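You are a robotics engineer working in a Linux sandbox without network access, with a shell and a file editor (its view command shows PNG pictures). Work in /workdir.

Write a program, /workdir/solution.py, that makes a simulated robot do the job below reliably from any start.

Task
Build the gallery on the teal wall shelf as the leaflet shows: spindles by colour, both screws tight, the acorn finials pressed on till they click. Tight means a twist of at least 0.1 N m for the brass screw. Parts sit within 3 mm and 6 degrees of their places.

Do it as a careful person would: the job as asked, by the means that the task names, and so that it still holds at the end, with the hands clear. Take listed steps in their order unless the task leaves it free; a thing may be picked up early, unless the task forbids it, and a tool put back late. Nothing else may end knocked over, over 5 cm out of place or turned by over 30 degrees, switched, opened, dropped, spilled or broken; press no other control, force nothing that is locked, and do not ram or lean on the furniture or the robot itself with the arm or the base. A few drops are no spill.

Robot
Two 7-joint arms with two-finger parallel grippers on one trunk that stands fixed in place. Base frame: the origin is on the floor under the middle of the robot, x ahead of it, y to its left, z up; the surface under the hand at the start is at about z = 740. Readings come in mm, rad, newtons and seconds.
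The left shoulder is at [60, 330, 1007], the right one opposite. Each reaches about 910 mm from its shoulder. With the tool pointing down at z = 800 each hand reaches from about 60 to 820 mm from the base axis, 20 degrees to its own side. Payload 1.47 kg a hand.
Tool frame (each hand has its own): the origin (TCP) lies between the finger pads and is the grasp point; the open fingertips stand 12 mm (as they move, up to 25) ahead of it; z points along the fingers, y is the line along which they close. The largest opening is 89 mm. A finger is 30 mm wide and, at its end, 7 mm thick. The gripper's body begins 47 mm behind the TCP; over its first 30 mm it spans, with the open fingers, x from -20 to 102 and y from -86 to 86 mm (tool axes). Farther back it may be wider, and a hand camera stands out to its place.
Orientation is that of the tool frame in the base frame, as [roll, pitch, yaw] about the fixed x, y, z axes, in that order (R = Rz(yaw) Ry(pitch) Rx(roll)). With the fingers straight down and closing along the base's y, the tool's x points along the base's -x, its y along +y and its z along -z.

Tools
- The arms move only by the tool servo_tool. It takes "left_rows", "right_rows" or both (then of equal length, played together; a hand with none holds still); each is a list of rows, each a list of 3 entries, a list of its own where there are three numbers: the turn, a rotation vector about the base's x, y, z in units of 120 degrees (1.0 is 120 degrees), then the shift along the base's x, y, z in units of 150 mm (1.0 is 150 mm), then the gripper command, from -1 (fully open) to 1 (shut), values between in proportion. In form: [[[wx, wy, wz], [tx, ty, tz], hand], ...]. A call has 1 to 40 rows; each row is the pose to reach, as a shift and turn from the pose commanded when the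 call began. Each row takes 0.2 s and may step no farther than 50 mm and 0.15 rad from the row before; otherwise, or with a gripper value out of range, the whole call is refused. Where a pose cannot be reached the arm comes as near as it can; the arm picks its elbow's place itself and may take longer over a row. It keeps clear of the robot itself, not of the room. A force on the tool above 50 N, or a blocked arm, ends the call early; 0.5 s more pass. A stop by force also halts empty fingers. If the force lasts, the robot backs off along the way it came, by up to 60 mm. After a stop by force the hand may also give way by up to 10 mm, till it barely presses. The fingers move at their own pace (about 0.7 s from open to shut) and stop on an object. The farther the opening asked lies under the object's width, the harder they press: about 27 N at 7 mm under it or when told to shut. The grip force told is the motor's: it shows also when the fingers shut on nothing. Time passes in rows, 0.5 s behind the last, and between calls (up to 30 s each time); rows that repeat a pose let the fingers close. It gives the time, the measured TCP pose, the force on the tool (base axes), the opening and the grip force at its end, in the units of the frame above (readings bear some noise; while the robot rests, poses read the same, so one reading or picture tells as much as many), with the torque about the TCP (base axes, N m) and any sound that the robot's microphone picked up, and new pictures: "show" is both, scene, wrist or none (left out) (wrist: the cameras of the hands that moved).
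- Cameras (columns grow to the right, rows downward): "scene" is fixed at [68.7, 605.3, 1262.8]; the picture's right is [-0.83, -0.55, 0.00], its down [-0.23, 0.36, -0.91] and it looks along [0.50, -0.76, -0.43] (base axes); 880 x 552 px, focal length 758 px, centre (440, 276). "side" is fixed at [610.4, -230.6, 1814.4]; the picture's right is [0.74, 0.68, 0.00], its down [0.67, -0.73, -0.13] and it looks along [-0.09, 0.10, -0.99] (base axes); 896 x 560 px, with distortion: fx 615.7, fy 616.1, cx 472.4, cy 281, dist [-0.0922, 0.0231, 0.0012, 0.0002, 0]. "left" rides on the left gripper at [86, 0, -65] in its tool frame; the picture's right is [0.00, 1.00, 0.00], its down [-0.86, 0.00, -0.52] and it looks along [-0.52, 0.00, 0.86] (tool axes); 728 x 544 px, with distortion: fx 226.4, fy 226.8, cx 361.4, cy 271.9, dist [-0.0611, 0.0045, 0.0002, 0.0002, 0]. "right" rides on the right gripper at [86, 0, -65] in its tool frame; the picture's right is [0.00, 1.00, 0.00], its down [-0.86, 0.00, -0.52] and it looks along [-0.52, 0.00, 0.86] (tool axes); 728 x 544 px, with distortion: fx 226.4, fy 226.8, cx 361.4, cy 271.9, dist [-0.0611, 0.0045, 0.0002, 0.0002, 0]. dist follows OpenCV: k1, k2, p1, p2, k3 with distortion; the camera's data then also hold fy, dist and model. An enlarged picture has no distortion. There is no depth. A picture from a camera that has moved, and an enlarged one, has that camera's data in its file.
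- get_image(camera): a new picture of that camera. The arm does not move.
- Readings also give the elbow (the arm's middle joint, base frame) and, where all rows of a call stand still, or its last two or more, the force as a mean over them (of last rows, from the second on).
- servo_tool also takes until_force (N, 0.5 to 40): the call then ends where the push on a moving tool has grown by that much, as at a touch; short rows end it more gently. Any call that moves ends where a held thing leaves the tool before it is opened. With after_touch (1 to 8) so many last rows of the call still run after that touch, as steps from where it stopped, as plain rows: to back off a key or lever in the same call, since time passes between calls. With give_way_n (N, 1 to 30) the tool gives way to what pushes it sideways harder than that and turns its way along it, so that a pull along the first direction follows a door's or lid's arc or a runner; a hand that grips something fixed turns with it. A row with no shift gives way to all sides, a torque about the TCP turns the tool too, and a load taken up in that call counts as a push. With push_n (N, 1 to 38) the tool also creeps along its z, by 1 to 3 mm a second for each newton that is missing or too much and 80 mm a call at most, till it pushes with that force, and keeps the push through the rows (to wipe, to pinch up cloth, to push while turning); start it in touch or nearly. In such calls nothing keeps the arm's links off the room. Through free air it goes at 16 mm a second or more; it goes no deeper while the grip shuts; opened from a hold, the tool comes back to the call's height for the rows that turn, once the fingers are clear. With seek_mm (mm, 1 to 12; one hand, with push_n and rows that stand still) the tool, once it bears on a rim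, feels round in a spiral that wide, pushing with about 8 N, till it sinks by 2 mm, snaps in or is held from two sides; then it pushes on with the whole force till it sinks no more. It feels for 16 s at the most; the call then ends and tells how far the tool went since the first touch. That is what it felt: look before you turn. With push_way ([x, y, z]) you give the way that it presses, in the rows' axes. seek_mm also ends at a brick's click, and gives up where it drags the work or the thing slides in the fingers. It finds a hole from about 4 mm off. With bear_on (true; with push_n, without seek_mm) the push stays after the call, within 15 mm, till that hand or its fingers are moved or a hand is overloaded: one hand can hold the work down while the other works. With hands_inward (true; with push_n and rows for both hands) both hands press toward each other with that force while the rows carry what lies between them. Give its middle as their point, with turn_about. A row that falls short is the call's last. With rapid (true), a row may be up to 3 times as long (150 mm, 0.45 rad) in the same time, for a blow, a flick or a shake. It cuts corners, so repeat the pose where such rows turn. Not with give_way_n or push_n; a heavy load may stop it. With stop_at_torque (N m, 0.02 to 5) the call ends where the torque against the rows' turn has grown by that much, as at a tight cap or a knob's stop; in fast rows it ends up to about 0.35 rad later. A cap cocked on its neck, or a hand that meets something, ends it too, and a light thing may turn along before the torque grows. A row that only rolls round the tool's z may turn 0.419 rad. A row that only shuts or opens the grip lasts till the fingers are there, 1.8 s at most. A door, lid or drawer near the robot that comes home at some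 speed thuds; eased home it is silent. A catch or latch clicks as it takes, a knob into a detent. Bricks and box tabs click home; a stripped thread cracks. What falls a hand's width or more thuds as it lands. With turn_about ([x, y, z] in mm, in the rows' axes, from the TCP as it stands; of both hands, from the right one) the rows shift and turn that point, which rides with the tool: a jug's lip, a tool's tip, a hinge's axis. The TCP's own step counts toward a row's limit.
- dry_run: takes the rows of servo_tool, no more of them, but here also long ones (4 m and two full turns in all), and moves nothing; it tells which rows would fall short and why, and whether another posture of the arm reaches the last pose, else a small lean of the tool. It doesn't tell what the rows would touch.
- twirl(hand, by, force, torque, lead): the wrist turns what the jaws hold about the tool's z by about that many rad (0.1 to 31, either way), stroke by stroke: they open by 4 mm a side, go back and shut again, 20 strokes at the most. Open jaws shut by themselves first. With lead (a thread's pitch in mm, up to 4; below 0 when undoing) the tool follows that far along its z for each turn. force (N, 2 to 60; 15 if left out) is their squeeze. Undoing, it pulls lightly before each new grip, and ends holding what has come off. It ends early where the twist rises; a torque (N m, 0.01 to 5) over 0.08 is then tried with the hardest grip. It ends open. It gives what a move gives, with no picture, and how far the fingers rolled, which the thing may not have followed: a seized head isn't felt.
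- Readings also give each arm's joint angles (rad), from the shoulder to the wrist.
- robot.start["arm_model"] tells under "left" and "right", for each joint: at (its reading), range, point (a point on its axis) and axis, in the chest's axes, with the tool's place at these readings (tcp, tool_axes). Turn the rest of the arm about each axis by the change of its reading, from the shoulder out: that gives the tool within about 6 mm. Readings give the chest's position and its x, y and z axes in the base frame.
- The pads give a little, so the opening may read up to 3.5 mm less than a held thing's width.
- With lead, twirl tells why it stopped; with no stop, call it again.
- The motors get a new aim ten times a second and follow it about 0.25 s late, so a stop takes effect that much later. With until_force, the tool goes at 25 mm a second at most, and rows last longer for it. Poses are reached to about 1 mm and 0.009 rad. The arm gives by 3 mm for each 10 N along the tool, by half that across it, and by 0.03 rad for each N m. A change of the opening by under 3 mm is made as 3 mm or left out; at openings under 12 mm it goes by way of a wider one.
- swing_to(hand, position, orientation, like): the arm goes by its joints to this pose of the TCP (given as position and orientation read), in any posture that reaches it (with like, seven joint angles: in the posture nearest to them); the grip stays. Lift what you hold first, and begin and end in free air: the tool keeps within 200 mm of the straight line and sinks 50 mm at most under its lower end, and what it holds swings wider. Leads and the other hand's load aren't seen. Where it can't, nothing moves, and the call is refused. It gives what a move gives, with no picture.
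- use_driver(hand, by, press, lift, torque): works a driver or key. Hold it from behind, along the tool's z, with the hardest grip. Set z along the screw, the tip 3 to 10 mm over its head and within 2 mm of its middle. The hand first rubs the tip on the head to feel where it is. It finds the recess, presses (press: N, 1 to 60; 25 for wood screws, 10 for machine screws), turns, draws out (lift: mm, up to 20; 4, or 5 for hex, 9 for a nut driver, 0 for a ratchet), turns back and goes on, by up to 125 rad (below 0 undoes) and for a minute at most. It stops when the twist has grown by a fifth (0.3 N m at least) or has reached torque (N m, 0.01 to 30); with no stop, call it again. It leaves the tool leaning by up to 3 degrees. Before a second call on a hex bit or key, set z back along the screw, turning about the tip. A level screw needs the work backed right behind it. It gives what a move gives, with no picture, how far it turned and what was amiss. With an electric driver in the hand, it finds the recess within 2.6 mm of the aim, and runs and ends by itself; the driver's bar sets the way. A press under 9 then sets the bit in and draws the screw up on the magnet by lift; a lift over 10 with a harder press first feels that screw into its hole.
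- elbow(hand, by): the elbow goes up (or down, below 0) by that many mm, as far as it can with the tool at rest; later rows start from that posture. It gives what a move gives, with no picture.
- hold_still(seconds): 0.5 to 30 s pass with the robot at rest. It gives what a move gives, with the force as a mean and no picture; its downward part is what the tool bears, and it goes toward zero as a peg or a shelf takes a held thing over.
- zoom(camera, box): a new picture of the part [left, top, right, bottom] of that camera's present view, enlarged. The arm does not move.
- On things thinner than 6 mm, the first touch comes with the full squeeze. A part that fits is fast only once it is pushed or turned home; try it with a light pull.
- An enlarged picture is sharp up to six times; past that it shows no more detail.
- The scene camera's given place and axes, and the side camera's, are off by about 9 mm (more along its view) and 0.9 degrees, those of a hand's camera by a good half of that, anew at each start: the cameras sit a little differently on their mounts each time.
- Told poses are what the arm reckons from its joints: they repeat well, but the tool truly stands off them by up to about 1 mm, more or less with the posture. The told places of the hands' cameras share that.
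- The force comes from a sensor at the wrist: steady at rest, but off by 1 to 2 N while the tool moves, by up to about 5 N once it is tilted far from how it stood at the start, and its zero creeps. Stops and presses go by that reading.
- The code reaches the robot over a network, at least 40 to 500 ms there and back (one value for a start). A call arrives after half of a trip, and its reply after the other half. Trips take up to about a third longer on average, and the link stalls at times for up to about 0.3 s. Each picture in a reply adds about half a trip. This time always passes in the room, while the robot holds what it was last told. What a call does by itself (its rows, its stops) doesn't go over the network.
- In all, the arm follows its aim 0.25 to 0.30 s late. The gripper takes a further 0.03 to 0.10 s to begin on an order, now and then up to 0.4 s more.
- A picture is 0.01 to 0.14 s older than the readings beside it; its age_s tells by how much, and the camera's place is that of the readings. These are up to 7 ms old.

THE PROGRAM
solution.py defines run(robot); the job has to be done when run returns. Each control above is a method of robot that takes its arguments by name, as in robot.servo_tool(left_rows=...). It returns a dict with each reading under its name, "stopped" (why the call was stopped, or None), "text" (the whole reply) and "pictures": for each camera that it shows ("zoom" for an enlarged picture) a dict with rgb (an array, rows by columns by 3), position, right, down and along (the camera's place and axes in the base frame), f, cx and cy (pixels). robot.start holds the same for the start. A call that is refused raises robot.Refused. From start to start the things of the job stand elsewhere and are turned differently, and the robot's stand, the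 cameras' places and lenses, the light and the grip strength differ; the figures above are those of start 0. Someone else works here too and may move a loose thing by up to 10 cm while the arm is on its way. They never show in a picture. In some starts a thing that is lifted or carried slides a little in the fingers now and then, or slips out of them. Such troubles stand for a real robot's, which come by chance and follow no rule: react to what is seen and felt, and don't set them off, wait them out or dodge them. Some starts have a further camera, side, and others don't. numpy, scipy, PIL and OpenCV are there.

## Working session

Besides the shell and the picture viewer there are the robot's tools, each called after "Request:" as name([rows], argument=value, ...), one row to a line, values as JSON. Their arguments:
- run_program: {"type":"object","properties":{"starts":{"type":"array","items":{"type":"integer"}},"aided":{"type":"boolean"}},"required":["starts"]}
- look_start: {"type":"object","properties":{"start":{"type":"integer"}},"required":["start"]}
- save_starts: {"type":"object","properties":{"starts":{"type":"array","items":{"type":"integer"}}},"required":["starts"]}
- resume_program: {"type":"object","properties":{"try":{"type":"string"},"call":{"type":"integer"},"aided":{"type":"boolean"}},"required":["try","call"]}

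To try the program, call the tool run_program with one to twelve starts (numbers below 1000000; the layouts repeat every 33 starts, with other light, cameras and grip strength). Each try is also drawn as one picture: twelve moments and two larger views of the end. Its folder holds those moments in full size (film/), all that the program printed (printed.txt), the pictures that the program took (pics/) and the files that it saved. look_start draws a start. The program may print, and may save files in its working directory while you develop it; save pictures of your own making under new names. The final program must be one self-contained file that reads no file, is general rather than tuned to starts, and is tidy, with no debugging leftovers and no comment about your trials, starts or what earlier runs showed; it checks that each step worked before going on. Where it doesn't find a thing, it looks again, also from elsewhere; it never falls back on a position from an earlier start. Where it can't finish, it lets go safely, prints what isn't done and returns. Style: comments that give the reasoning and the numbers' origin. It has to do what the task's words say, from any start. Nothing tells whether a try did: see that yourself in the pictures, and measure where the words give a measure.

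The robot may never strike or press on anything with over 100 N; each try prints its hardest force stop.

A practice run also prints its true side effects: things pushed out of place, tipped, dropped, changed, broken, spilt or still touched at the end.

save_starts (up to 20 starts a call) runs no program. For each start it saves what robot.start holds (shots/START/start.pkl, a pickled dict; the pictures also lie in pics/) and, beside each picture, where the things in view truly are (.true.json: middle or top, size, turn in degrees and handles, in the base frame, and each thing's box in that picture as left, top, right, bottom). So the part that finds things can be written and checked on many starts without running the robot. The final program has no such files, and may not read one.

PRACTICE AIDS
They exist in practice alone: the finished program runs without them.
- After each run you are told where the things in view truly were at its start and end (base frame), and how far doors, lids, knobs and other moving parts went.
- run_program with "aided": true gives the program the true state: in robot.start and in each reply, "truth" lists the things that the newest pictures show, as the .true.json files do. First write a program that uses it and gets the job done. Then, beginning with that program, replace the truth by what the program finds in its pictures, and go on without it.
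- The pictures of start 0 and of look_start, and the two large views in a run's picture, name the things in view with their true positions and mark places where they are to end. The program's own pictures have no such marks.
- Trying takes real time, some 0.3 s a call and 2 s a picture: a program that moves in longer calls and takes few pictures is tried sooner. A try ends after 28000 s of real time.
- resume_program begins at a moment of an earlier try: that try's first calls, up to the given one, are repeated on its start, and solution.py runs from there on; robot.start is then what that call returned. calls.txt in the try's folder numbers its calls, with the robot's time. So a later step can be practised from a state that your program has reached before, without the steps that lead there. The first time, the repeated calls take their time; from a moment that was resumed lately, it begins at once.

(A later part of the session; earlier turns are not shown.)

Request:
run_program(starts=[20,21,22,23,24,25,26,27,28,29,30,31], aided=false)

```text
start 20: the program ran to its end; ended at 1507 s after 840 calls; force stops 0; side effects: none; picture: runs/027_start20/film.png
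truly, at the start (base frame, mm): china ferrule middle [778.0, -376.0, 756.0], turned 53.0 degrees; blue spindle middle [615.0, 167.0, 796.0], turned -90.0 degrees; china ferrule middle [645.0, -167.0, 756.0], turned -146.0 degrees; orange spindle middle [685.0, 197.0, 796.0], turned -90.0 degrees; china ferrule middle [679.0, -492.0, 756.0], turned -125.0 degrees; yellow spindle middle [615.0, 222.0, 796.0], turned -90.0 degrees; china ferrule middle [508.0, -124.0, 747.0], turned -131.0 degrees; orange spindle middle [615.0, 112.0, 796.0], turned -90.0 degrees; china ferrule middle [675.0, -350.0, 756.0], turned -112.0 degrees; blue spindle middle [685.0, 142.0, 796.0], turned -90.0 degrees; oak gallery rail middle [565.0, -37.0, 757.0], turned 92.0 degrees; square post middle [596.0, 286.0, 782.0], turned -52.0 degrees; square post middle [767.0, 290.0, 782.0], turned 104.0 degrees; brass screw middle [666.0, -381.0, 753.0], turned -27.0 degrees; acorn finial middle [668.0, -560.0, 750.0], turned 176.0 degrees; brass screw middle [779.0, -427.0, 753.0], turned 43.0 degrees
truly, at the end (base frame, mm): china ferrule middle [708.0, -40.0, 773.0], turned 144.0 degrees; blue spindle middle [708.0, -40.0, 800.0], turned -81.0 degrees; china ferrule middle [709.0, -171.0, 773.0], turned -2.0 degrees; orange spindle middle [708.0, -83.0, 800.0], turned -135.0 degrees; china ferrule middle [708.0, -128.0, 773.0], turned -151.0 degrees; yellow spindle middle [708.0, -128.0, 800.0], turned 168.0 degrees; china ferrule middle [709.0, -216.0, 773.0], turned 152.0 degrees; orange spindle middle [708.0, -171.0, 800.0], turned -105.0 degrees; china ferrule middle [709.0, -84.0, 773.0], turned 97.0 degrees; blue spindle middle [708.0, -216.0, 800.0], turned -114.0 degrees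; oak gallery rail middle [708.0, -127.0, 847.0], turned 90.0 degrees; square post middle [709.0, 7.0, 796.0], turned -3.0 degrees; square post middle [708.0, -262.0, 796.0], turned 87.0 degrees; brass screw middle [708.0, -262.0, 845.0], turned 94.0 degrees; acorn finial middle [708.0, 8.0, 870.0], turned 77.0 degrees; brass screw middle [709.0, 7.0, 845.0], turned 102.0 degrees
Setback: the ferrule is not under the fingers
The gallery is built.

start 21: the program ran to its end; ended at 1325 s after 1036 calls; force stops 0; side effects: none; picture: runs/027_start21/film.png
truly, at the start (base frame, mm): china ferrule middle [353.0, 30.0, 747.0], turned -107.0 degrees; blue spindle middle [465.0, 367.0, 796.0], turned -90.0 degrees; china ferrule middle [535.0, -307.0, 756.0], turned -116.0 degrees; orange spindle middle [535.0, 397.0, 796.0], turned -90.0 degrees; china ferrule middle [586.0, -323.0, 756.0], turned -155.0 degrees; yellow spindle middle [465.0, 422.0, 796.0], turned -90.0 degrees; china ferrule middle [371.0, -157.0, 756.0], turned -24.0 degrees; orange spindle middle [465.0, 312.0, 796.0], turned -90.0 degrees; china ferrule middle [478.0, -303.0, 756.0], turned -113.0 degrees; blue spindle middle [535.0, 342.0, 796.0], turned -90.0 degrees; oak gallery rail middle [414.0, 135.0, 757.0], turned 96.0 degrees; square post middle [722.0, 364.0, 757.0], turned 129.0 degrees; square post middle [491.0, 227.0, 791.0], turned -5.0 degrees; brass screw middle [518.0, -136.0, 753.0], turned 32.0 degrees; acorn finial middle [562.0, -237.0, 759.0], turned 77.0 degrees; brass screw middle [612.0, -190.0, 753.0], turned 107.0 degrees
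truly, at the end (base frame, mm): china ferrule middle [353.0, 30.0, 747.0], turned -107.0 degrees; blue spindle middle [465.0, 367.0, 796.0], turned -90.0 degrees; china ferrule middle [535.0, -307.0, 756.0], turned -116.0 degrees; orange spindle middle [535.0, 397.0, 796.0], turned -90.0 degrees; china ferrule middle [586.0, -323.0, 756.0], turned -155.0 degrees; yellow spindle middle [465.0, 422.0, 796.0], turned -90.0 degrees; china ferrule middle [371.0, -157.0, 756.0], turned -24.0 degrees; orange spindle middle [465.0, 312.0, 796.0], turned -90.0 degrees; china ferrule middle [478.0, -303.0, 756.0], turned -113.0 degrees; blue spindle middle [535.0, 342.0, 796.0], turned -90.0 degrees; oak gallery rail middle [414.0, 135.0, 757.0], turned 96.0 degrees; square post middle [722.0, 364.0, 757.0], turned 129.0 degrees; square post middle [558.0, 207.0, 796.0], turned 0.0 degrees; brass screw middle [518.0, -136.0, 753.0], turned 32.0 degrees; acorn finial middle [562.0, -237.0, 759.0], turned 77.0 degrees; brass screw middle [612.0, -190.0, 753.0], turned 107.0 degrees
Setback: the post is not where it was
Setback: the post is not where it was
Setback: the post is not where it was
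Setback: no post is found that can be gripped
Setback: no post is found that can be gripped
Setback: the post is not where it was
Setback: the post is not where it was
Setback: the post is not where it was
Setback: the post is not where it was
Setback: the post is not where it was
Not done: put in the posts; put in the ferrules; put in the spindles; check the spindles; put on the rail; put in the screws; run the screws down; tighten the screws with the screwdriver; put on the finials; press the finials till they click.

start 22: the program ran to its end; ended at 1559 s after 823 calls; force stops 0; side effects: none; picture: runs/027_start22/film.png
truly, at the start (base frame, mm): china ferrule middle [629.0, -260.0, 756.0], turned -6.0 degrees; blue spindle middle [565.0, 317.0, 796.0], turned -90.0 degrees; china ferrule middle [453.0, -36.0, 750.0], turned 97.0 degrees; orange spindle middle [635.0, 347.0, 796.0], turned -90.0 degrees; china ferrule middle [455.0, -147.0, 747.0], turned 160.0 degrees; yellow spindle middle [565.0, 372.0, 796.0], turned -90.0 degrees; china ferrule middle [582.0, -145.0, 756.0], turned -12.0 degrees; orange spindle middle [565.0, 262.0, 796.0], turned -90.0 degrees; china ferrule middle [593.0, -332.0, 756.0], turned -54.0 degrees; blue spindle middle [635.0, 292.0, 796.0], turned -90.0 degrees; oak gallery rail middle [545.0, 22.0, 757.0], turned -90.0 degrees; square post middle [604.0, 438.0, 782.0], turned -175.0 degrees; square post middle [497.0, 110.0, 791.0], turned 32.0 degrees; brass screw middle [628.0, -171.0, 753.0], turned 84.0 degrees; acorn finial middle [638.0, -411.0, 750.0], turned 64.0 degrees; brass screw middle [704.0, -255.0, 753.0], turned -98.0 degrees
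truly, at the end (base frame, mm): china ferrule middle [659.0, 66.0, 773.0], turned -155.0 degrees; blue spindle middle [659.0, 110.0, 800.0], turned 6.0 degrees; china ferrule middle [659.0, 110.0, 773.0], turned 60.0 degrees; orange spindle middle [658.0, -21.0, 800.0], turned -45.0 degrees; china ferrule middle [658.0, -21.0, 773.0], turned 87.0 degrees; yellow spindle middle [658.0, 23.0, 800.0], turned -124.0 degrees; china ferrule middle [659.0, 23.0, 773.0], turned -65.0 degrees; orange spindle middle [659.0, 66.0, 800.0], turned -91.0 degrees; china ferrule middle [658.0, -66.0, 773.0], turned 139.0 degrees; blue spindle middle [657.0, -65.0, 800.0], turned -161.0 degrees; oak gallery rail middle [659.0, 23.0, 847.0], turned -91.0 degrees; square post middle [657.0, -112.0, 796.0], turned -93.0 degrees; square post middle [659.0, 158.0, 796.0], turned 86.0 degrees; brass screw middle [657.0, -112.0, 845.0], turned 82.0 degrees; acorn finial middle [657.0, -112.0, 870.0], turned 151.0 degrees; brass screw middle [659.0, 158.0, 845.0], turned 157.0 degrees
The gallery is built.

start 23: the program ran to its end; ended at 1366 s after 769 calls; force stops 0; side effects: none; picture: runs/027_start23/film.png
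truly, at the start (base frame, mm): china ferrule middle [447.0, 93.0, 756.0], turned 134.0 degrees; blue spindle middle [515.0, 267.0, 796.0], turned -90.0 degrees; china ferrule middle [484.0, -367.0, 756.0], turned 133.0 degrees; orange spindle middle [585.0, 297.0, 796.0], turned -90.0 degrees; china ferrule middle [571.0, -466.0, 747.0], turned 7.0 degrees; yellow spindle middle [515.0, 322.0, 796.0], turned -90.0 degrees; china ferrule middle [404.0, -146.0, 747.0], turned -143.0 degrees; orange spindle middle [515.0, 212.0, 796.0], turned -90.0 degrees; china ferrule middle [727.0, -99.0, 756.0], turned 36.0 degrees; blue spindle middle [585.0, 242.0, 796.0], turned -90.0 degrees; oak gallery rail middle [532.0, -67.0, 757.0], turned -96.0 degrees; square post middle [702.0, 218.0, 791.0], turned -111.0 degrees; square post middle [645.0, 193.0, 791.0], turned -57.0 degrees; brass screw middle [638.0, -208.0, 753.0], turned -127.0 degrees; acorn finial middle [601.0, -387.0, 759.0], turned -52.0 degrees; brass screw middle [670.0, -298.0, 753.0], turned -73.0 degrees
truly, at the end (base frame, mm): china ferrule middle [609.0, -115.0, 773.0], turned -74.0 degrees; blue spindle middle [609.0, 61.0, 800.0], turned 15.0 degrees; china ferrule middle [609.0, -71.0, 773.0], turned -153.0 degrees; orange spindle middle [609.0, 17.0, 800.0], turned 130.0 degrees; china ferrule middle [609.0, -27.0, 773.0], turned -100.0 degrees; yellow spindle middle [609.0, -27.0, 800.0], turned 141.0 degrees; china ferrule middle [609.0, 17.0, 773.0], turned 89.0 degrees; orange spindle middle [609.0, -71.0, 800.0], turned -133.0 degrees; china ferrule middle [609.0, 62.0, 773.0], turned -57.0 degrees; blue spindle middle [609.0, -115.0, 800.0], turned 173.0 degrees; oak gallery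 rail middle [608.0, -27.0, 847.0], turned -90.0 degrees; square post middle [609.0, -161.0, 796.0], turned 178.0 degrees; square post middle [609.0, 108.0, 796.0], turned -92.0 degrees; brass screw middle [609.0, 108.0, 845.0], turned 145.0 degrees; acorn finial middle [609.0, -162.0, 870.0], turned 177.0 degrees; brass screw middle [609.0, -161.0, 845.0], turned 136.0 degrees
The gallery is built.

start 24: the program ran to its end; ended at 958 s after 584 calls; force stops 0; side effects: none; picture: runs/027_start24/film.png
truly, at the start (base frame, mm): china ferrule middle [532.0, 11.0, 756.0], turned -154.0 degrees; blue spindle middle [615.0, 267.0, 796.0], turned -90.0 degrees; china ferrule middle [696.0, -460.0, 747.0], turned 122.0 degrees; orange spindle middle [685.0, 297.0, 796.0], turned -90.0 degrees; china ferrule middle [618.0, -422.0, 756.0], turned -118.0 degrees; yellow spindle middle [615.0, 322.0, 796.0], turned -90.0 degrees; china ferrule middle [645.0, -61.0, 756.0], turned 136.0 degrees; orange spindle middle [615.0, 212.0, 796.0], turned -90.0 degrees; china ferrule middle [593.0, -358.0, 756.0], turned -31.0 degrees; blue spindle middle [685.0, 242.0, 796.0], turned -90.0 degrees; oak gallery rail middle [595.0, -28.0, 757.0], turned -90.0 degrees; square post middle [722.0, 174.0, 791.0], turned 134.0 degrees; square post middle [657.0, 186.0, 791.0], turned 28.0 degrees; brass screw middle [869.0, -219.0, 744.0], turned 60.0 degrees; acorn finial middle [721.0, -397.0, 759.0], turned -126.0 degrees; brass screw middle [762.0, -261.0, 753.0], turned -2.0 degrees
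truly, at the end (base frame, mm): china ferrule middle [708.0, 60.0, 773.0], turned 117.0 degrees; blue spindle middle [709.0, 60.0, 800.0], turned -10.0 degrees; china ferrule middle [709.0, -28.0, 773.0], turned 152.0 degrees; orange spindle middle [709.0, -72.0, 800.0], turned 48.0 degrees; china ferrule middle [709.0, -115.0, 773.0], turned 76.0 degrees; yellow spindle middle [709.0, -28.0, 800.0], turned 162.0 degrees; china ferrule middle [709.0, 16.0, 773.0], turned 169.0 degrees; orange spindle middle [709.0, 17.0, 800.0], turned -171.0 degrees; china ferrule middle [709.0, -72.0, 773.0], turned -136.0 degrees; blue spindle middle [709.0, -115.0, 800.0], turned -134.0 degrees; oak gallery rail middle [709.0, -28.0, 847.0], turned -90.0 degrees; square post middle [709.0, -163.0, 796.0], turned 90.0 degrees; square post middle [709.0, 107.0, 796.0], turned 90.0 degrees; brass screw middle [869.0, -219.0, 744.0], turned 60.0 degrees; acorn finial middle [721.0, -397.0, 759.0], turned -126.0 degrees; brass screw middle [709.0, -163.0, 851.0], turned 165.0 degrees
Setback: a part has slipped out of the left hand
Setback: no screw is found that can be gripped
Setback: no screw is found that can be gripped
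Setback: no screw is found that can be gripped
Setback: no screw is found that can be gripped
Setback: no screw is found that can be gripped
Setback: no screw is found that can be gripped
Setback: no screw is found that can be gripped
Setback: no screw is found that can be gripped
Setback: no screw is found that can be gripped
Setback: no screw is found that can be gripped
Not done: put in the screws; run the screws down; tighten the screws with the screwdriver; put on the finials; press the finials till they click.

start 25: the program ran to its end; ended at 1561 s after 880 calls; force stops 0; side effects: none; picture: runs/027_start25/film.png
truly, at the start (base frame, mm): china ferrule middle [725.0, -85.0, 756.0], turned -165.0 degrees; blue spindle middle [515.0, 367.0, 796.0], turned -90.0 degrees; china ferrule middle [529.0, -166.0, 756.0], turned -60.0 degrees; orange spindle middle [585.0, 397.0, 796.0], turned -90.0 degrees; china ferrule middle [456.0, -31.0, 756.0], turned 124.0 degrees; yellow spindle middle [515.0, 422.0, 796.0], turned -90.0 degrees; china ferrule middle [532.0, -286.0, 756.0], turned -17.0 degrees; orange spindle middle [515.0, 312.0, 796.0], turned -90.0 degrees; china ferrule middle [476.0, -360.0, 747.0], turned -146.0 degrees; blue spindle middle [585.0, 342.0, 796.0], turned -90.0 degrees; oak gallery rail middle [495.0, 72.0, 757.0], turned -90.0 degrees; square post middle [734.0, 377.0, 791.0], turned -22.0 degrees; square post middle [454.0, 77.0, 791.0], turned 128.0 degrees; brass screw middle [654.0, -127.0, 753.0], turned -4.0 degrees; acorn finial middle [612.0, -236.0, 759.0], turned 8.0 degrees; brass screw middle [654.0, -200.0, 753.0], turned -34.0 degrees
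truly, at the end (base frame, mm): china ferrule middle [609.0, 159.0, 773.0], turned 173.0 degrees; blue spindle middle [610.0, 160.0, 800.0], turned 128.0 degrees; china ferrule middle [609.0, 28.0, 773.0], turned -133.0 degrees; orange spindle middle [610.0, 116.0, 800.0], turned 138.0 degrees; china ferrule middle [609.0, 72.0, 773.0], turned -146.0 degrees; yellow spindle middle [609.0, 72.0, 800.0], turned -49.0 degrees; china ferrule middle [609.0, -16.0, 773.0], turned 27.0 degrees; orange spindle middle [609.0, 28.0, 800.0], turned -73.0 degrees; china ferrule middle [610.0, 116.0, 773.0], turned 54.0 degrees; blue spindle middle [609.0, -16.0, 800.0], turned -137.0 degrees; oak gallery rail middle [609.0, 72.0, 847.0], turned 90.0 degrees; square post middle [610.0, 207.0, 796.0], turned -3.0 degrees; square post middle [609.0, -63.0, 796.0], turned -3.0 degrees; brass screw middle [609.0, -63.0, 845.0], turned 127.0 degrees; acorn finial middle [609.0, 207.0, 870.0], turned 91.0 degrees; brass screw middle [610.0, 207.0, 845.0], turned 60.0 degrees
Setback: the ferrule is not under the fingers
Setback: the ferrule is not where it was
The gallery is built.

start 26: the program ran to its end; ended at 1246 s after 751 calls; force stops 0; side effects: none; picture: runs/027_start26/film.png
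truly, at the start (base frame, mm): china ferrule middle [562.0, -302.0, 756.0], turned 51.0 degrees; blue spindle middle [615.0, 367.0, 796.0], turned -90.0 degrees; china ferrule middle [528.0, 66.0, 756.0], turned 110.0 degrees; orange spindle middle [685.0, 397.0, 796.0], turned -90.0 degrees; china ferrule middle [522.0, -225.0, 756.0], turned 11.0 degrees; yellow spindle middle [615.0, 422.0, 796.0], turned -90.0 degrees; china ferrule middle [504.0, -63.0, 747.0], turned 180.0 degrees; orange spindle middle [615.0, 312.0, 796.0], turned -90.0 degrees; china ferrule middle [860.0, -77.0, 752.0], turned -78.0 degrees; blue spindle middle [685.0, 342.0, 796.0], turned -90.0 degrees; oak gallery rail middle [609.0, 32.0, 757.0], turned -104.0 degrees; square post middle [531.0, 439.0, 791.0], turned 45.0 degrees; square post middle [678.0, 510.0, 782.0], turned -119.0 degrees; brass screw middle [765.0, -185.0, 753.0], turned -94.0 degrees; acorn finial middle [656.0, -249.0, 759.0], turned 42.0 degrees; brass screw middle [720.0, -198.0, 762.0], turned -90.0 degrees
truly, at the end (base frame, mm): china ferrule middle [708.0, 72.0, 773.0], turned 8.0 degrees; blue spindle middle [710.0, 145.0, 804.0], turned 105.0 degrees; china ferrule middle [708.0, 116.0, 773.0], turned 97.0 degrees; orange spindle middle [708.0, 28.0, 800.0], turned -159.0 degrees; china ferrule middle [708.0, 28.0, 773.0], turned 178.0 degrees; yellow spindle middle [708.0, 72.0, 800.0], turned -115.0 degrees; china ferrule middle [709.0, 157.0, 777.0], turned -109.0 degrees; orange spindle middle [708.0, 116.0, 800.0], turned -73.0 degrees; china ferrule middle [709.0, -16.0, 773.0], turned -136.0 degrees; blue spindle middle [708.0, -16.0, 800.0], turned -155.0 degrees; oak gallery rail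 middle [751.0, 88.0, 805.0], turned -80.0 degrees; square post middle [705.0, 183.0, 798.0], turned 98.0 degrees; square post middle [734.0, -56.0, 796.0], turned -86.0 degrees; brass screw middle [756.0, 194.0, 773.0], turned 97.0 degrees; acorn finial middle [656.0, -249.0, 759.0], turned 42.0 degrees; brass screw middle [777.0, -43.0, 827.0], turned -70.0 degrees
Setback: the place of a screw is not seen
Setback: the place of a screw is not seen
Setback: the screw is not in its seat
Setback: the shelf is not seen
Setback: the screw is not where it was
Setback: the screw is not where it was
Setback: no screw is found that can be gripped
Setback: no screw is found that can be gripped
Setback: the screw is not where it was
Setback: no screw is found that can be gripped
Not done: put in the screws; run the screws down; tighten the screws with the screwdriver; put on the finials; press the finials till they click.

start 27: the program ran to its end; ended at 289 s after 133 calls; force stops 0; side effects: none; picture: runs/027_start27/film.png
truly, at the start (base frame, mm): china ferrule middle [648.0, -115.0, 756.0], turned -113.0 degrees; blue spindle middle [615.0, 267.0, 796.0], turned -90.0 degrees; china ferrule middle [583.0, -459.0, 747.0], turned -106.0 degrees; orange spindle middle [685.0, 297.0, 796.0], turned -90.0 degrees; china ferrule middle [501.0, -178.0, 747.0], turned -116.0 degrees; yellow spindle middle [615.0, 322.0, 796.0], turned -90.0 degrees; china ferrule middle [562.0, -208.0, 756.0], turned -159.0 degrees; orange spindle middle [615.0, 212.0, 796.0], turned -90.0 degrees; china ferrule middle [757.0, -242.0, 756.0], turned -107.0 degrees; blue spindle middle [685.0, 242.0, 796.0], turned -90.0 degrees; oak gallery rail middle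 [595.0, -28.0, 757.0], turned -90.0 degrees; square post middle [882.0, 93.0, 777.0], turned 82.0 degrees; square post middle [653.0, 386.0, 782.0], turned 150.0 degrees; brass screw middle [655.0, -246.0, 753.0], turned -64.0 degrees; acorn finial middle [624.0, -456.0, 750.0], turned 165.0 degrees; brass screw middle [715.0, -344.0, 753.0], turned 3.0 degrees
truly, at the end (base frame, mm): china ferrule middle [648.0, -115.0, 756.0], turned -113.0 degrees; blue spindle middle [615.0, 267.0, 796.0], turned -90.0 degrees; china ferrule middle [583.0, -459.0, 747.0], turned -106.0 degrees; orange spindle middle [685.0, 297.0, 796.0], turned -90.0 degrees; china ferrule middle [501.0, -178.0, 747.0], turned -116.0 degrees; yellow spindle middle [615.0, 322.0, 796.0], turned -90.0 degrees; china ferrule middle [562.0, -208.0, 756.0], turned -159.0 degrees; orange spindle middle [615.0, 212.0, 796.0], turned -90.0 degrees; china ferrule middle [757.0, -242.0, 756.0], turned -107.0 degrees; blue spindle middle [685.0, 242.0, 796.0], turned -90.0 degrees; oak gallery rail middle [595.0, -28.0, 757.0], turned -90.0 degrees; square post middle [882.0, 93.0, 777.0], turned 82.0 degrees; square post middle [708.0, 107.0, 796.0], turned 90.0 degrees; brass screw middle [655.0, -246.0, 753.0], turned -64.0 degrees; acorn finial middle [624.0, -456.0, 750.0], turned 165.0 degrees; brass screw middle [715.0, -344.0, 753.0], turned 3.0 degrees
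Setback: no post is found that can be gripped
Setback: no post is found that can be gripped
Setback: no post is found that can be gripped
Setback: no post is found that can be gripped
Setback: no post is found that can be gripped
Setback: no post is found that can be gripped
Setback: no post is found that can be gripped
Setback: no post is found that can be gripped
Setback: no post is found that can be gripped
Setback: no post is found that can be gripped
Not done: put in the posts; put in the ferrules; put in the spindles; check the spindles; put on the rail; put in the screws; run the screws down; tighten the screws with the screwdriver; put on the finials; press the finials till they click.

start 28: the program ran to its end; ended at 1751 s after 872 calls; force stops 0; side effects: none; picture: runs/027_start28/film.png
truly, at the start (base frame, mm): china ferrule middle [500.0, 72.0, 756.0], turned -124.0 degrees; blue spindle middle [565.0, 317.0, 796.0], turned -90.0 degrees; china ferrule middle [615.0, -256.0, 756.0], turned 114.0 degrees; orange spindle middle [635.0, 347.0, 796.0], turned -90.0 degrees; china ferrule middle [704.0, -226.0, 756.0], turned -70.0 degrees; yellow spindle middle [565.0, 372.0, 796.0], turned -90.0 degrees; china ferrule middle [625.0, -200.0, 756.0], turned 66.0 degrees; orange spindle middle [565.0, 262.0, 796.0], turned -90.0 degrees; china ferrule middle [477.0, -103.0, 756.0], turned -4.0 degrees; blue spindle middle [635.0, 292.0, 796.0], turned -90.0 degrees; oak gallery rail middle [545.0, 22.0, 757.0], turned -90.0 degrees; square post middle [621.0, 223.0, 791.0], turned -17.0 degrees; square post middle [693.0, 220.0, 768.0], turned 3.0 degrees; brass screw middle [585.0, -140.0, 753.0], turned 55.0 degrees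; acorn finial middle [633.0, -340.0, 759.0], turned 118.0 degrees; brass screw middle [592.0, -204.0, 753.0], turned -23.0 degrees
truly, at the end (base frame, mm): china ferrule middle [659.0, 66.0, 773.0], turned 133.0 degrees; blue spindle middle [659.0, 110.0, 800.0], turned -120.0 degrees; china ferrule middle [659.0, -66.0, 773.0], turned 85.0 degrees; orange spindle middle [659.0, -22.0, 800.0], turned -97.0 degrees; china ferrule middle [659.0, 110.0, 773.0], turned 15.0 degrees; yellow spindle middle [659.0, 22.0, 800.0], turned 80.0 degrees; china ferrule middle [659.0, 22.0, 773.0], turned -177.0 degrees; orange spindle middle [659.0, 66.0, 800.0], turned -43.0 degrees; china ferrule middle [660.0, -22.0, 773.0], turned 70.0 degrees; blue spindle middle [659.0, -66.0, 800.0], turned -165.0 degrees; oak gallery rail middle [659.0, 22.0, 847.0], turned -90.0 degrees; square post middle [659.0, 157.0, 796.0], turned -91.0 degrees; square post middle [659.0, -112.0, 796.0], turned 178.0 degrees; brass screw middle [659.0, 157.0, 845.0], turned 133.0 degrees; acorn finial middle [659.0, -113.0, 870.0], turned 166.0 degrees; brass screw middle [659.0, -112.0, 845.0], turned 129.0 degrees
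Setback: the post is not where it was
The gallery is built.

start 29: the program ran to its end; ended at 1467 s after 857 calls; force stops 0; side effects: none; picture: runs/027_start29/film.png
truly, at the start (base frame, mm): china ferrule middle [479.0, -145.0, 756.0], turned -39.0 degrees; blue spindle middle [565.0, 217.0, 796.0], turned -90.0 degrees; china ferrule middle [784.0, -183.0, 756.0], turned -175.0 degrees; orange spindle middle [635.0, 247.0, 796.0], turned -90.0 degrees; china ferrule middle [530.0, -357.0, 756.0], turned 9.0 degrees; yellow spindle middle [565.0, 272.0, 796.0], turned -90.0 degrees; china ferrule middle [487.0, -342.0, 756.0], turned -54.0 degrees; orange spindle middle [565.0, 162.0, 796.0], turned -90.0 degrees; china ferrule middle [672.0, -398.0, 756.0], turned 66.0 degrees; blue spindle middle [635.0, 192.0, 796.0], turned -90.0 degrees; oak gallery rail middle [545.0, -78.0, 757.0], turned -90.0 degrees; square post middle [737.0, 298.0, 791.0], turned -96.0 degrees; square post middle [632.0, 299.0, 791.0], turned 75.0 degrees; brass screw middle [595.0, -322.0, 753.0], turned 77.0 degrees; acorn finial middle [630.0, -427.0, 759.0], turned 126.0 degrees; brass screw middle [670.0, -348.0, 762.0], turned -90.0 degrees
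truly, at the end (base frame, mm): china ferrule middle [658.0, -34.0, 773.0], turned -98.0 degrees; blue spindle middle [659.0, 10.0, 800.0], turned 177.0 degrees; china ferrule middle [659.0, 10.0, 773.0], turned -68.0 degrees; orange spindle middle [658.0, -122.0, 800.0], turned -128.0 degrees; china ferrule middle [658.0, -78.0, 773.0], turned -35.0 degrees; yellow spindle middle [658.0, -78.0, 800.0], turned -166.0 degrees; china ferrule middle [658.0, -122.0, 773.0], turned 4.0 degrees; orange spindle middle [659.0, -34.0, 800.0], turned -91.0 degrees; china ferrule middle [658.0, -165.0, 773.0], turned -129.0 degrees; blue spindle middle [658.0, -165.0, 800.0], turned -50.0 degrees; oak gallery rail middle [658.0, -78.0, 847.0], turned -90.0 degrees; square post middle [657.0, -213.0, 796.0], turned 177.0 degrees; square post middle [659.0, 57.0, 796.0], turned -4.0 degrees; brass screw middle [659.0, 57.0, 845.0], turned 118.0 degrees; acorn finial middle [658.0, -213.0, 870.0], turned 166.0 degrees; brass screw middle [657.0, -213.0, 845.0], turned 37.0 degrees
The gallery is built.

start 30: the program ran to its end; ended at 1479 s after 840 calls; force stops 0; side effects: none; picture: runs/027_start30/film.png
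truly, at the start (base frame, mm): china ferrule middle [568.0, -435.0, 752.0], turned 149.0 degrees; blue spindle middle [515.0, 267.0, 796.0], turned -90.0 degrees; china ferrule middle [405.0, -265.0, 747.0], turned 161.0 degrees; orange spindle middle [585.0, 297.0, 796.0], turned -90.0 degrees; china ferrule middle [599.0, -218.0, 756.0], turned 111.0 degrees; yellow spindle middle [515.0, 322.0, 796.0], turned -90.0 degrees; china ferrule middle [510.0, -196.0, 756.0], turned 96.0 degrees; orange spindle middle [515.0, 212.0, 796.0], turned -90.0 degrees; china ferrule middle [577.0, -293.0, 756.0], turned -134.0 degrees; blue spindle middle [585.0, 242.0, 796.0], turned -90.0 degrees; oak gallery rail middle [511.0, -14.0, 757.0], turned -81.0 degrees; square post middle [566.0, 355.0, 791.0], turned -137.0 degrees; square post middle [763.0, 11.0, 782.0], turned -49.0 degrees; brass screw middle [650.0, -232.0, 753.0], turned -34.0 degrees; acorn finial middle [542.0, -388.0, 759.0], turned -52.0 degrees; brass screw middle [646.0, -274.0, 753.0], turned 170.0 degrees
truly, at the end (base frame, mm): china ferrule middle [610.0, 17.0, 773.0], turned -70.0 degrees; blue spindle middle [611.0, 60.0, 800.0], turned 158.0 degrees; china ferrule middle [611.0, 60.0, 773.0], turned 55.0 degrees; orange spindle middle [610.0, -72.0, 800.0], turned -132.0 degrees; china ferrule middle [610.0, -28.0, 773.0], turned 79.0 degrees; yellow spindle middle [610.0, -28.0, 800.0], turned 143.0 degrees; china ferrule middle [609.0, -115.0, 773.0], turned -53.0 degrees; orange spindle middle [610.0, 16.0, 800.0], turned -104.0 degrees; china ferrule middle [609.0, -72.0, 773.0], turned -132.0 degrees; blue spindle middle [609.0, -116.0, 800.0], turned -110.0 degrees; oak gallery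 rail middle [610.0, -28.0, 847.0], turned -90.0 degrees; square post middle [611.0, 107.0, 796.0], turned 176.0 degrees; square post middle [609.0, -163.0, 796.0], turned 176.0 degrees; brass screw middle [609.0, -163.0, 845.0], turned -126.0 degrees; acorn finial middle [611.0, 107.0, 870.0], turned 74.0 degrees; brass screw middle [611.0, 107.0, 845.0], turned 116.0 degrees
Setback: a part has slipped out of the left hand
The gallery is built.

start 31: the program ran to its end; ended at 2641 s after 1389 calls; force stops 0; side effects: none; picture: runs/027_start31/film.png
truly, at the start (base frame, mm): china ferrule middle [547.0, -23.0, 756.0], turned 144.0 degrees; blue spindle middle [565.0, 217.0, 796.0], turned -90.0 degrees; china ferrule middle [569.0, -271.0, 756.0], turned -164.0 degrees; orange spindle middle [635.0, 247.0, 796.0], turned -90.0 degrees; china ferrule middle [490.0, -486.0, 752.0], turned 177.0 degrees; yellow spindle middle [565.0, 272.0, 796.0], turned -90.0 degrees; china ferrule middle [620.0, -381.0, 756.0], turned -23.0 degrees; orange spindle middle [565.0, 162.0, 796.0], turned -90.0 degrees; china ferrule middle [479.0, -313.0, 756.0], turned 96.0 degrees; blue spindle middle [635.0, 192.0, 796.0], turned -90.0 degrees; oak gallery rail middle [478.0, -80.0, 757.0], turned -98.0 degrees; square post middle [509.0, 163.0, 791.0], turned 99.0 degrees; square post middle [603.0, 286.0, 791.0], turned -75.0 degrees; brass screw middle [634.0, -284.0, 753.0], turned -58.0 degrees; acorn finial middle [598.0, -500.0, 750.0], turned 125.0 degrees; brass screw middle [670.0, -348.0, 762.0], turned -90.0 degrees
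truly, at the end (base frame, mm): china ferrule middle [658.0, -165.0, 773.0], turned -56.0 degrees; blue spindle middle [660.0, 10.0, 800.0], turned 113.0 degrees; china ferrule middle [660.0, -121.0, 773.0], turned 60.0 degrees; orange spindle middle [659.0, -121.0, 800.0], turned -127.0 degrees; china ferrule middle [660.0, 10.0, 773.0], turned -22.0 degrees; yellow spindle middle [660.0, -77.0, 800.0], turned -159.0 degrees; china ferrule middle [660.0, -77.0, 773.0], turned 100.0 degrees; orange spindle middle [660.0, -33.0, 800.0], turned -49.0 degrees; china ferrule middle [661.0, -33.0, 773.0], turned -169.0 degrees; blue spindle middle [659.0, -165.0, 800.0], turned -40.0 degrees; oak gallery rail middle [659.0, -77.0, 847.0], turned -90.0 degrees; square post middle [658.0, -212.0, 796.0], turned -3.0 degrees; square post middle [661.0, 58.0, 796.0], turned 176.0 degrees; brass screw middle [661.0, 58.0, 845.0], turned 41.0 degrees; acorn finial middle [658.0, -212.0, 870.0], turned 153.0 degrees; brass screw middle [658.0, -212.0, 845.0], turned -136.0 degrees
Setback: the ferrule is not under the fingers
Setback: the ferrule is not where it was
Setback: servo_tool was refused: row 2 steps farther than a row can; nothing moved
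Setback: servo_tool was refused: row 2 steps farther than a row can; nothing moved
Setback: servo_tool was refused: row 2 steps farther than a row can; nothing moved
Setback: servo_tool was refused: row 2 steps farther than a row can; nothing moved
The gallery is built.
```

```bash
cd /workdir
grep -n "post\|TROUBLE" runs/027_start21/log.txt | cut -c1-200 | head -50
```

```text
58:[ 79  149.8] second look post [490.51 227.57 791.17] 6.4 -> post [490.56 227.81 791.19] [ 0. -0.  1.] 6.3 [  1.   138.59   0.94]
59:[ 79  149.8] inspect post [490.56 227.81 791.19] [ 0. -0.  1.] [  1.   138.59   0.94] moved [-0.15  0.19  0.  ]
79:[ 94  169.6] INSERTED post [-0.13  0.29 -0.89] [ 0.3 -0.4  0.1] 0
84:[ 98  173.5] SEATED? post 1.00 [-0.12  0.16 -0.15] [-0.11  0.02  0.12]
91:[105  183.1] second look post [736.93 375.39 750.62] 1.2 -> post [736.77 375.2  750.64] [-0.76 -0.65  0.  ] 0.2 [  0.57 219.13   0.59]
93:[107  187.3] second look post [736.93 375.37 750.62] 1.2 -> post [736.47 374.92 750.65] [-0.76 -0.65  0.  ] 0.3 [  0.57 218.1    0.58]
95:[109  189.0] second look post [732.47 371.66 750.62] 1.1 -> post [732.6  371.59 750.65] [ 0.76  0.65 -0.  ] 0.5 [  0.59 212.17   0.68]
97:[111  190.7] second look post [721.88 360.1  782.21] 0.1 -> post [721.87 360.15 782.21] [ 0. -0.  1.] 0.1 [  0.3  162.84   0.64]
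99:[113  192.5] second look post [732.61 373.15 750.61] 0.1 -> post [733.28 372.17 750.63] [-0.76 -0.65  0.  ] 1.5 [  0.67 214.96   0.8 ]
100:[113  192.5] TROUBLE the post is not where it was 
105:[118  200.1] second look post [737.16 375.44 750.62] 1.2 -> post [737.59 375.77 750.64] [-0.76 -0.65  0.  ] 0.8 [  0.62 218.82   0.58]
111:[124  205.7] second look post [732.81 373.14 750.61] 0.1 -> post [733.52 372.3  750.63] [-0.76 -0.65  0.  ] 2.4 [  0.73 215.     0.8 ]
112:[124  205.7] search post [735.97 379.01 750.6 ] 1
116:[129  213.2] second look post [733.34 371.75 750.65] 1.5 -> post [733.41 371.79 750.68] [-0.76 -0.65 -0.  ] 1.2 [  0.64 214.92   0.78]
118:[131  218.6] second look post [738.47 376.09 750.62] 0.2 -> post [737.87 375.59 750.65] [-0.76 -0.65 -0.  ] 0.2 [  0.54 212.87   0.56]
120:[133  220.3] second look post [732.7  373.2  750.61] 0.1 -> post [733.42 371.82 750.64] [-0.76 -0.65 -0.  ] 1.1 [  0.64 214.92   0.79]
122:[135  222.1] second look post [732.75 373.19 750.61] 0.1 -> post [733.4  371.8  750.64] [-0.76 -0.65 -0.  ] 1.2 [  0.64 214.92   0.8 ]
124:[137  223.8] second look post [732.72 373.19 750.61] 0.1 -> post [733.42 371.8  750.64] [-0.76 -0.65 -0.  ] 1.2 [  0.64 214.92   0.8 ]
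125:[137  223.8] TROUBLE the post is not where it was 
130:[142  231.4] second look post [732.99 372.71 750.61] 1.2 -> post [733.05 372.51 750.64] [ 0.76  0.64 -0.  ] 0.5 [  0.59 215.35   0.68]
132:[144  233.1] second look ferrule [714.44 380.83 750.75] 0.2 -> post [714.77 360.26 782.2 ] [-0.  0.  1.] 0.1 [  0.31 152.61   0.4 ]
138:[150  238.6] second look post [717.47 357.03 782.21] 0.1 -> finial [705.86 354.27 749.75] [-0.64  0.76 -0.09] 0.1 [ 0.48 99.18  0.41]
145:[156  243.8] search post [733.52 372.3  750.63] 0
149:[161  251.1] second look post [733.69 373.23 750.61] 1.2 -> post [733.5  373.23 750.61] [ 0.77  0.63 -0.  ] 0.9 [  0.63 288.41   0.64]
157:[169  258.3] second look post [743.19 379.17 782.21] 0.1 -> post [711.1  370.45 750.6 ] [0.01 1.   0.  ] 0.1 [  0.29 260.1    0.47]
159:[171  260.1] second look post [713.65 353.85 782.2 ] 0.1 -> finial [706.13 353.91 749.75] [-0.65  0.75 -0.09] 0.1 [  0.4  145.11   0.4 ]
162:[173  261.9] search post [727.55 342.17 748.76] 0
166:[178  269.8] second look post [563.3 558.  750.6] 1.1 -> post [561.21 558.65 750.61] [-1.  0. -0.] 1.1 [  0.73 200.16   0.28]
167:[178  269.8] search post [727.61 522.17 748.76] 1
171:[183  277.0] second look post [560.09 559.77 750.6 ] 0.1 -> post [535.33 559.61 750.6 ] [1. 0. 0.] 0.1 [  0.36 213.12   0.29]
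180:[191  286.3] TROUBLE the post is not where it was 
191:[202  298.2] second look post [726.82 560.22 750.6 ] 0.5 -> ferrule [721.36 563.45 750.76] [-0.07  1.   -0.  ] 0.9 [  0.77 138.14   0.15]
193:[204  299.9] second look post [688.72 566.65 782.21] 0.2 -> ferrule [719.79 563.3  750.76] [-0.07  1.   -0.  ] 0.7 [  0.78 137.67   0.11]
197:[208  303.5] second look ferrule [546.58 555.5  750.75] 0.1 -> post [540.08 560.33 750.6 ] [ 1.   -0.02 -0.  ] 0.1 [  0.35 213.13   0.28]
198:[208  303.5] search post [561.21 558.65 750.61] 0
201:[211  306.2] search post [557.61 522.23 748.76] 0
209:[220  320.7] second look post [356.98 382.7  750.61] 0.1 -> post [356.24 378.57 750.61] [0. 1. 0.] 0.0 [  0.34 276.57   0.14]
211:[222  322.7] second look post [357.2  371.68 750.61] 0.0 -> post [356.22 366.15 750.61] [0. 1. 0.] 0.0 [  0.32 277.39   0.13]
213:[224  324.6] second look post [358.06 421.43 750.61] 0.0 -> post [357.12 382.87 750.62] [-0.03  1.   -0.  ] 0.0 [  0.28 243.57   0.17]
215:[226  326.6] second look post [358.27 427.94 750.61] 0.0 -> ferrule [351.9  431.61 750.76] [ 1.    0.07 -0.  ] 0.0 [ 0.35 97.65  0.02]
217:[228  328.5] second look post [359.26 423.32 750.61] 0.0 -> post [357.13 383.43 750.61] [-0.03  1.    0.  ] 0.0 [  0.28 243.72   0.16]
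219:[230  330.5] second look post [356.38 407.55 750.61] 0.0 -> post [357.02 378.98 750.61] [-0.02  1.   -0.  ] 0.0 [  0.32 250.61   0.12]
221:[232  332.5] second look ferrule [338.33 442.8  750.75] 0.0 -> post [356.18 418.77 750.62] [0. 1. 0.] 0.0 [  0.29 265.65   0.06]
225:[236  336.2] second look post [356.36 425.16 750.61] 0.0 -> post [357.11 381.2  750.62] [-0.03  1.   -0.  ] 0.0 [  0.28 244.31   0.16]
228:[238  338.2] search post [397.61 522.29 748.76] 0
234:[245  349.8] second look post [734.62 372.53 750.61] 0.9 -> post [734.7  372.65 750.61] [-0.72 -0.69  0.  ] 0.2 [  0.57 148.68   0.48]
240:[251  355.4] second look post [871.92 559.6  750.6 ] 0.1 -> post [898.28 566.06 750.61] [0.97 0.26 0.  ] 0.5 [  0.66 263.51   0.18]
242:[253  357.2] second look post [867.79 560.23 750.61] 0.1 -> ferrule [861.98 557.67 750.75] [-0.29  0.96  0.  ] 0.2 [  0.62 118.79   0.13]
244:[255  359.0] second look post [862.99 558.85 750.61] 0.1 -> ferrule [857.1  555.68 750.75] [-0.04  1.    0.  ] 0.6 [  0.71 137.76   0.14]
246:[257  360.7] second look finial [744.16 372.49 749.75] 0.1 -> post [734.54 372.52 750.61] [-0.72 -0.69  0.  ] 0.1 [  0.56 147.77   0.28]
```

```bash
cd /workdir; grep -n "post\|TROUBLE" runs/027_start27/log.txt | cut -c1-200 | head -30; echo; grep -n "screw\|TROUBLE" runs/027_start24/log.txt | cut -c1-200 | head -30
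```

```text
58:[ 79  175.8] second look post [652.8  385.71 782.99] 5.4 -> post [652.85 385.91 783.04] [-0. -0.  1.] 5.4 [  1.   138.59   0.75]
59:[ 79  175.8] inspect post [652.85 385.91 783.04] [-0. -0.  1.] [  1.   138.59   0.75] moved [ 0.25 -0.03  0.03]
81:[ 96  204.5] INSERTED post [ 0.22 -0.17 -0.13] [-3.4  1.6  8.4] 0
86:[100  209.7] SEATED? post 1.00 [0.37 0.15 0.36] [-0.06  0.19  0.08]
92:[105  217.6] TROUBLE no post is found that can be gripped 
96:[108  224.1] TROUBLE no post is found that can be gripped 
100:[111  230.9] TROUBLE no post is found that can be gripped 
104:[114  237.3] TROUBLE no post is found that can be gripped 
108:[117  243.8] TROUBLE no post is found that can be gripped 
112:[120  250.7] TROUBLE no post is found that can be gripped 
116:[123  258.4] TROUBLE no post is found that can be gripped 
120:[126  265.1] TROUBLE no post is found that can be gripped 
124:[129  272.2] TROUBLE no post is found that can be gripped 
128:[132  279.1] TROUBLE no post is found that can be gripped 

427:[371  627.7] TROUBLE a part has slipped out of the left hand 
568:[484  802.9] second look screw [ 762.77 -261.45  753.43] 2.2 -> screw [ 762.32 -261.47  753.42] [-0.4   0.91  0.12] 4.7 [ 1.   97.86  0.79]
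570:[486  806.3] second look screw [ 762.32 -261.47  753.42] 4.7 -> screw [ 762.3  -261.49  753.41] [-0.4   0.91  0.12] 4.6 [ 1.   96.5   0.76]
571:[486  806.3] inspect screw [ 762.3  -261.49  753.41] [-0.4   0.91  0.12] [ 1.   96.5   0.76] moved [ 0.3  -0.77 -0.03]
590:[504  835.5] second look screw [559.75  -3.85 753.38] 2.9 -> screw [559.93  -3.58 753.42] [-0.51  0.85  0.12] 4.4 [ 1.   92.92  0.75]
592:[506  840.3] second look screw [559.93  -3.58 753.42] 4.4 -> screw [559.95  -3.63 753.4 ] [-0.5   0.86  0.12] 4.8 [ 1.   92.82  0.85]
593:[506  840.3] inspect screw [559.95  -3.63 753.4 ] [-0.5   0.86  0.12] [ 1.   92.82  0.85] moved [-0.08 -0.25  0.02]
616:[524  867.2] INSERTED screw [ 1.2   0.29 -0.32] [-0.8  0.4  6.7] 0
621:[528  871.1] SEATED? screw 0.99 [ 0.08 -0.03 -0.5 ] [ 1.03  1.62 -0.01]
628:[535  879.7] second look screw [ 869.83 -218.73  744.42] 2.2 -> screw [ 869.51 -218.78  744.4 ] [-0.92  0.38  0.12] 3.4 [ 0.87 98.55  0.79]
629:[535  879.7] TROUBLE no screw is found that can be gripped 
634:[540  889.1] second look screw [ 869.77 -218.6   744.4 ] 2.1 -> screw [ 869.45 -218.64  744.39] [-0.92  0.38  0.12] 3.0 [ 0.84 98.3   0.76]
635:[540  889.1] TROUBLE no screw is found that can be gripped 
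640:[545  896.8] second look screw [ 869.27 -219.49  744.38] 1.1 -> screw [ 869.51 -218.62  744.37] [-0.92  0.38  0.12] 2.9 [ 0.84 99.28  0.73]
641:[545  896.8] TROUBLE no screw is found that can be gripped 
646:[550  904.5] second look screw [ 869.45 -219.71  744.37] 1.4 -> screw [ 869.37 -219.18  744.36] [-0.91  0.39  0.12] 3.3 [ 0.86 98.97  0.8 ]
647:[550  904.5] TROUBLE no screw is found that can be gripped 
652:[555  912.4] second look screw [ 869.73 -219.15  744.35] 2.2 -> screw [ 869.53 -218.87  744.42] [-0.92  0.38  0.12] 2.6 [ 0.81 98.74  0.75]
653:[555  912.4] TROUBLE no screw is found that can be gripped 
658:[560  920.1] second look screw [ 869.32 -219.65  744.42] 1.0 -> screw [ 869.53 -218.8   744.4 ] [-0.92  0.38  0.12] 3.2 [ 0.89 98.85  0.67]
659:[560  920.1] TROUBLE no screw is found that can be gripped 
664:[565  927.7] second look screw [ 869.32 -219.75  744.4 ] 0.8 -> screw [ 869.62 -218.94  744.38] [-0.92  0.38  0.12] 2.6 [ 0.84 97.95  0.62]
665:[565  927.7] TROUBLE no screw is found that can be gripped 
670:[570  935.4] second look screw [ 869.47 -219.59  744.38] 1.2 -> screw [ 869.57 -218.69  744.42] [-0.92  0.38  0.12] 2.6 [ 0.84 98.99  0.63]
671:[570  935.4] TROUBLE no screw is found that can be gripped 
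676:[575  943.2] second look screw [ 869.11 -219.54  744.42] 1.5 -> screw [ 869.19 -219.22  744.42] [-0.91  0.39  0.12] 2.5 [ 0.78 98.86  0.81]
677:[575  943.2] TROUBLE no screw is found that can be gripped 
682:[580  950.8] second look screw [ 869.31 -219.57  744.42] 1.4 -> screw [ 869.37 -219.07  744.41] [-0.91  0.39  0.12] 4.4 [ 0.95 98.5   0.83]
683:[580  950.8] TROUBLE no screw is found that can be gripped 
```

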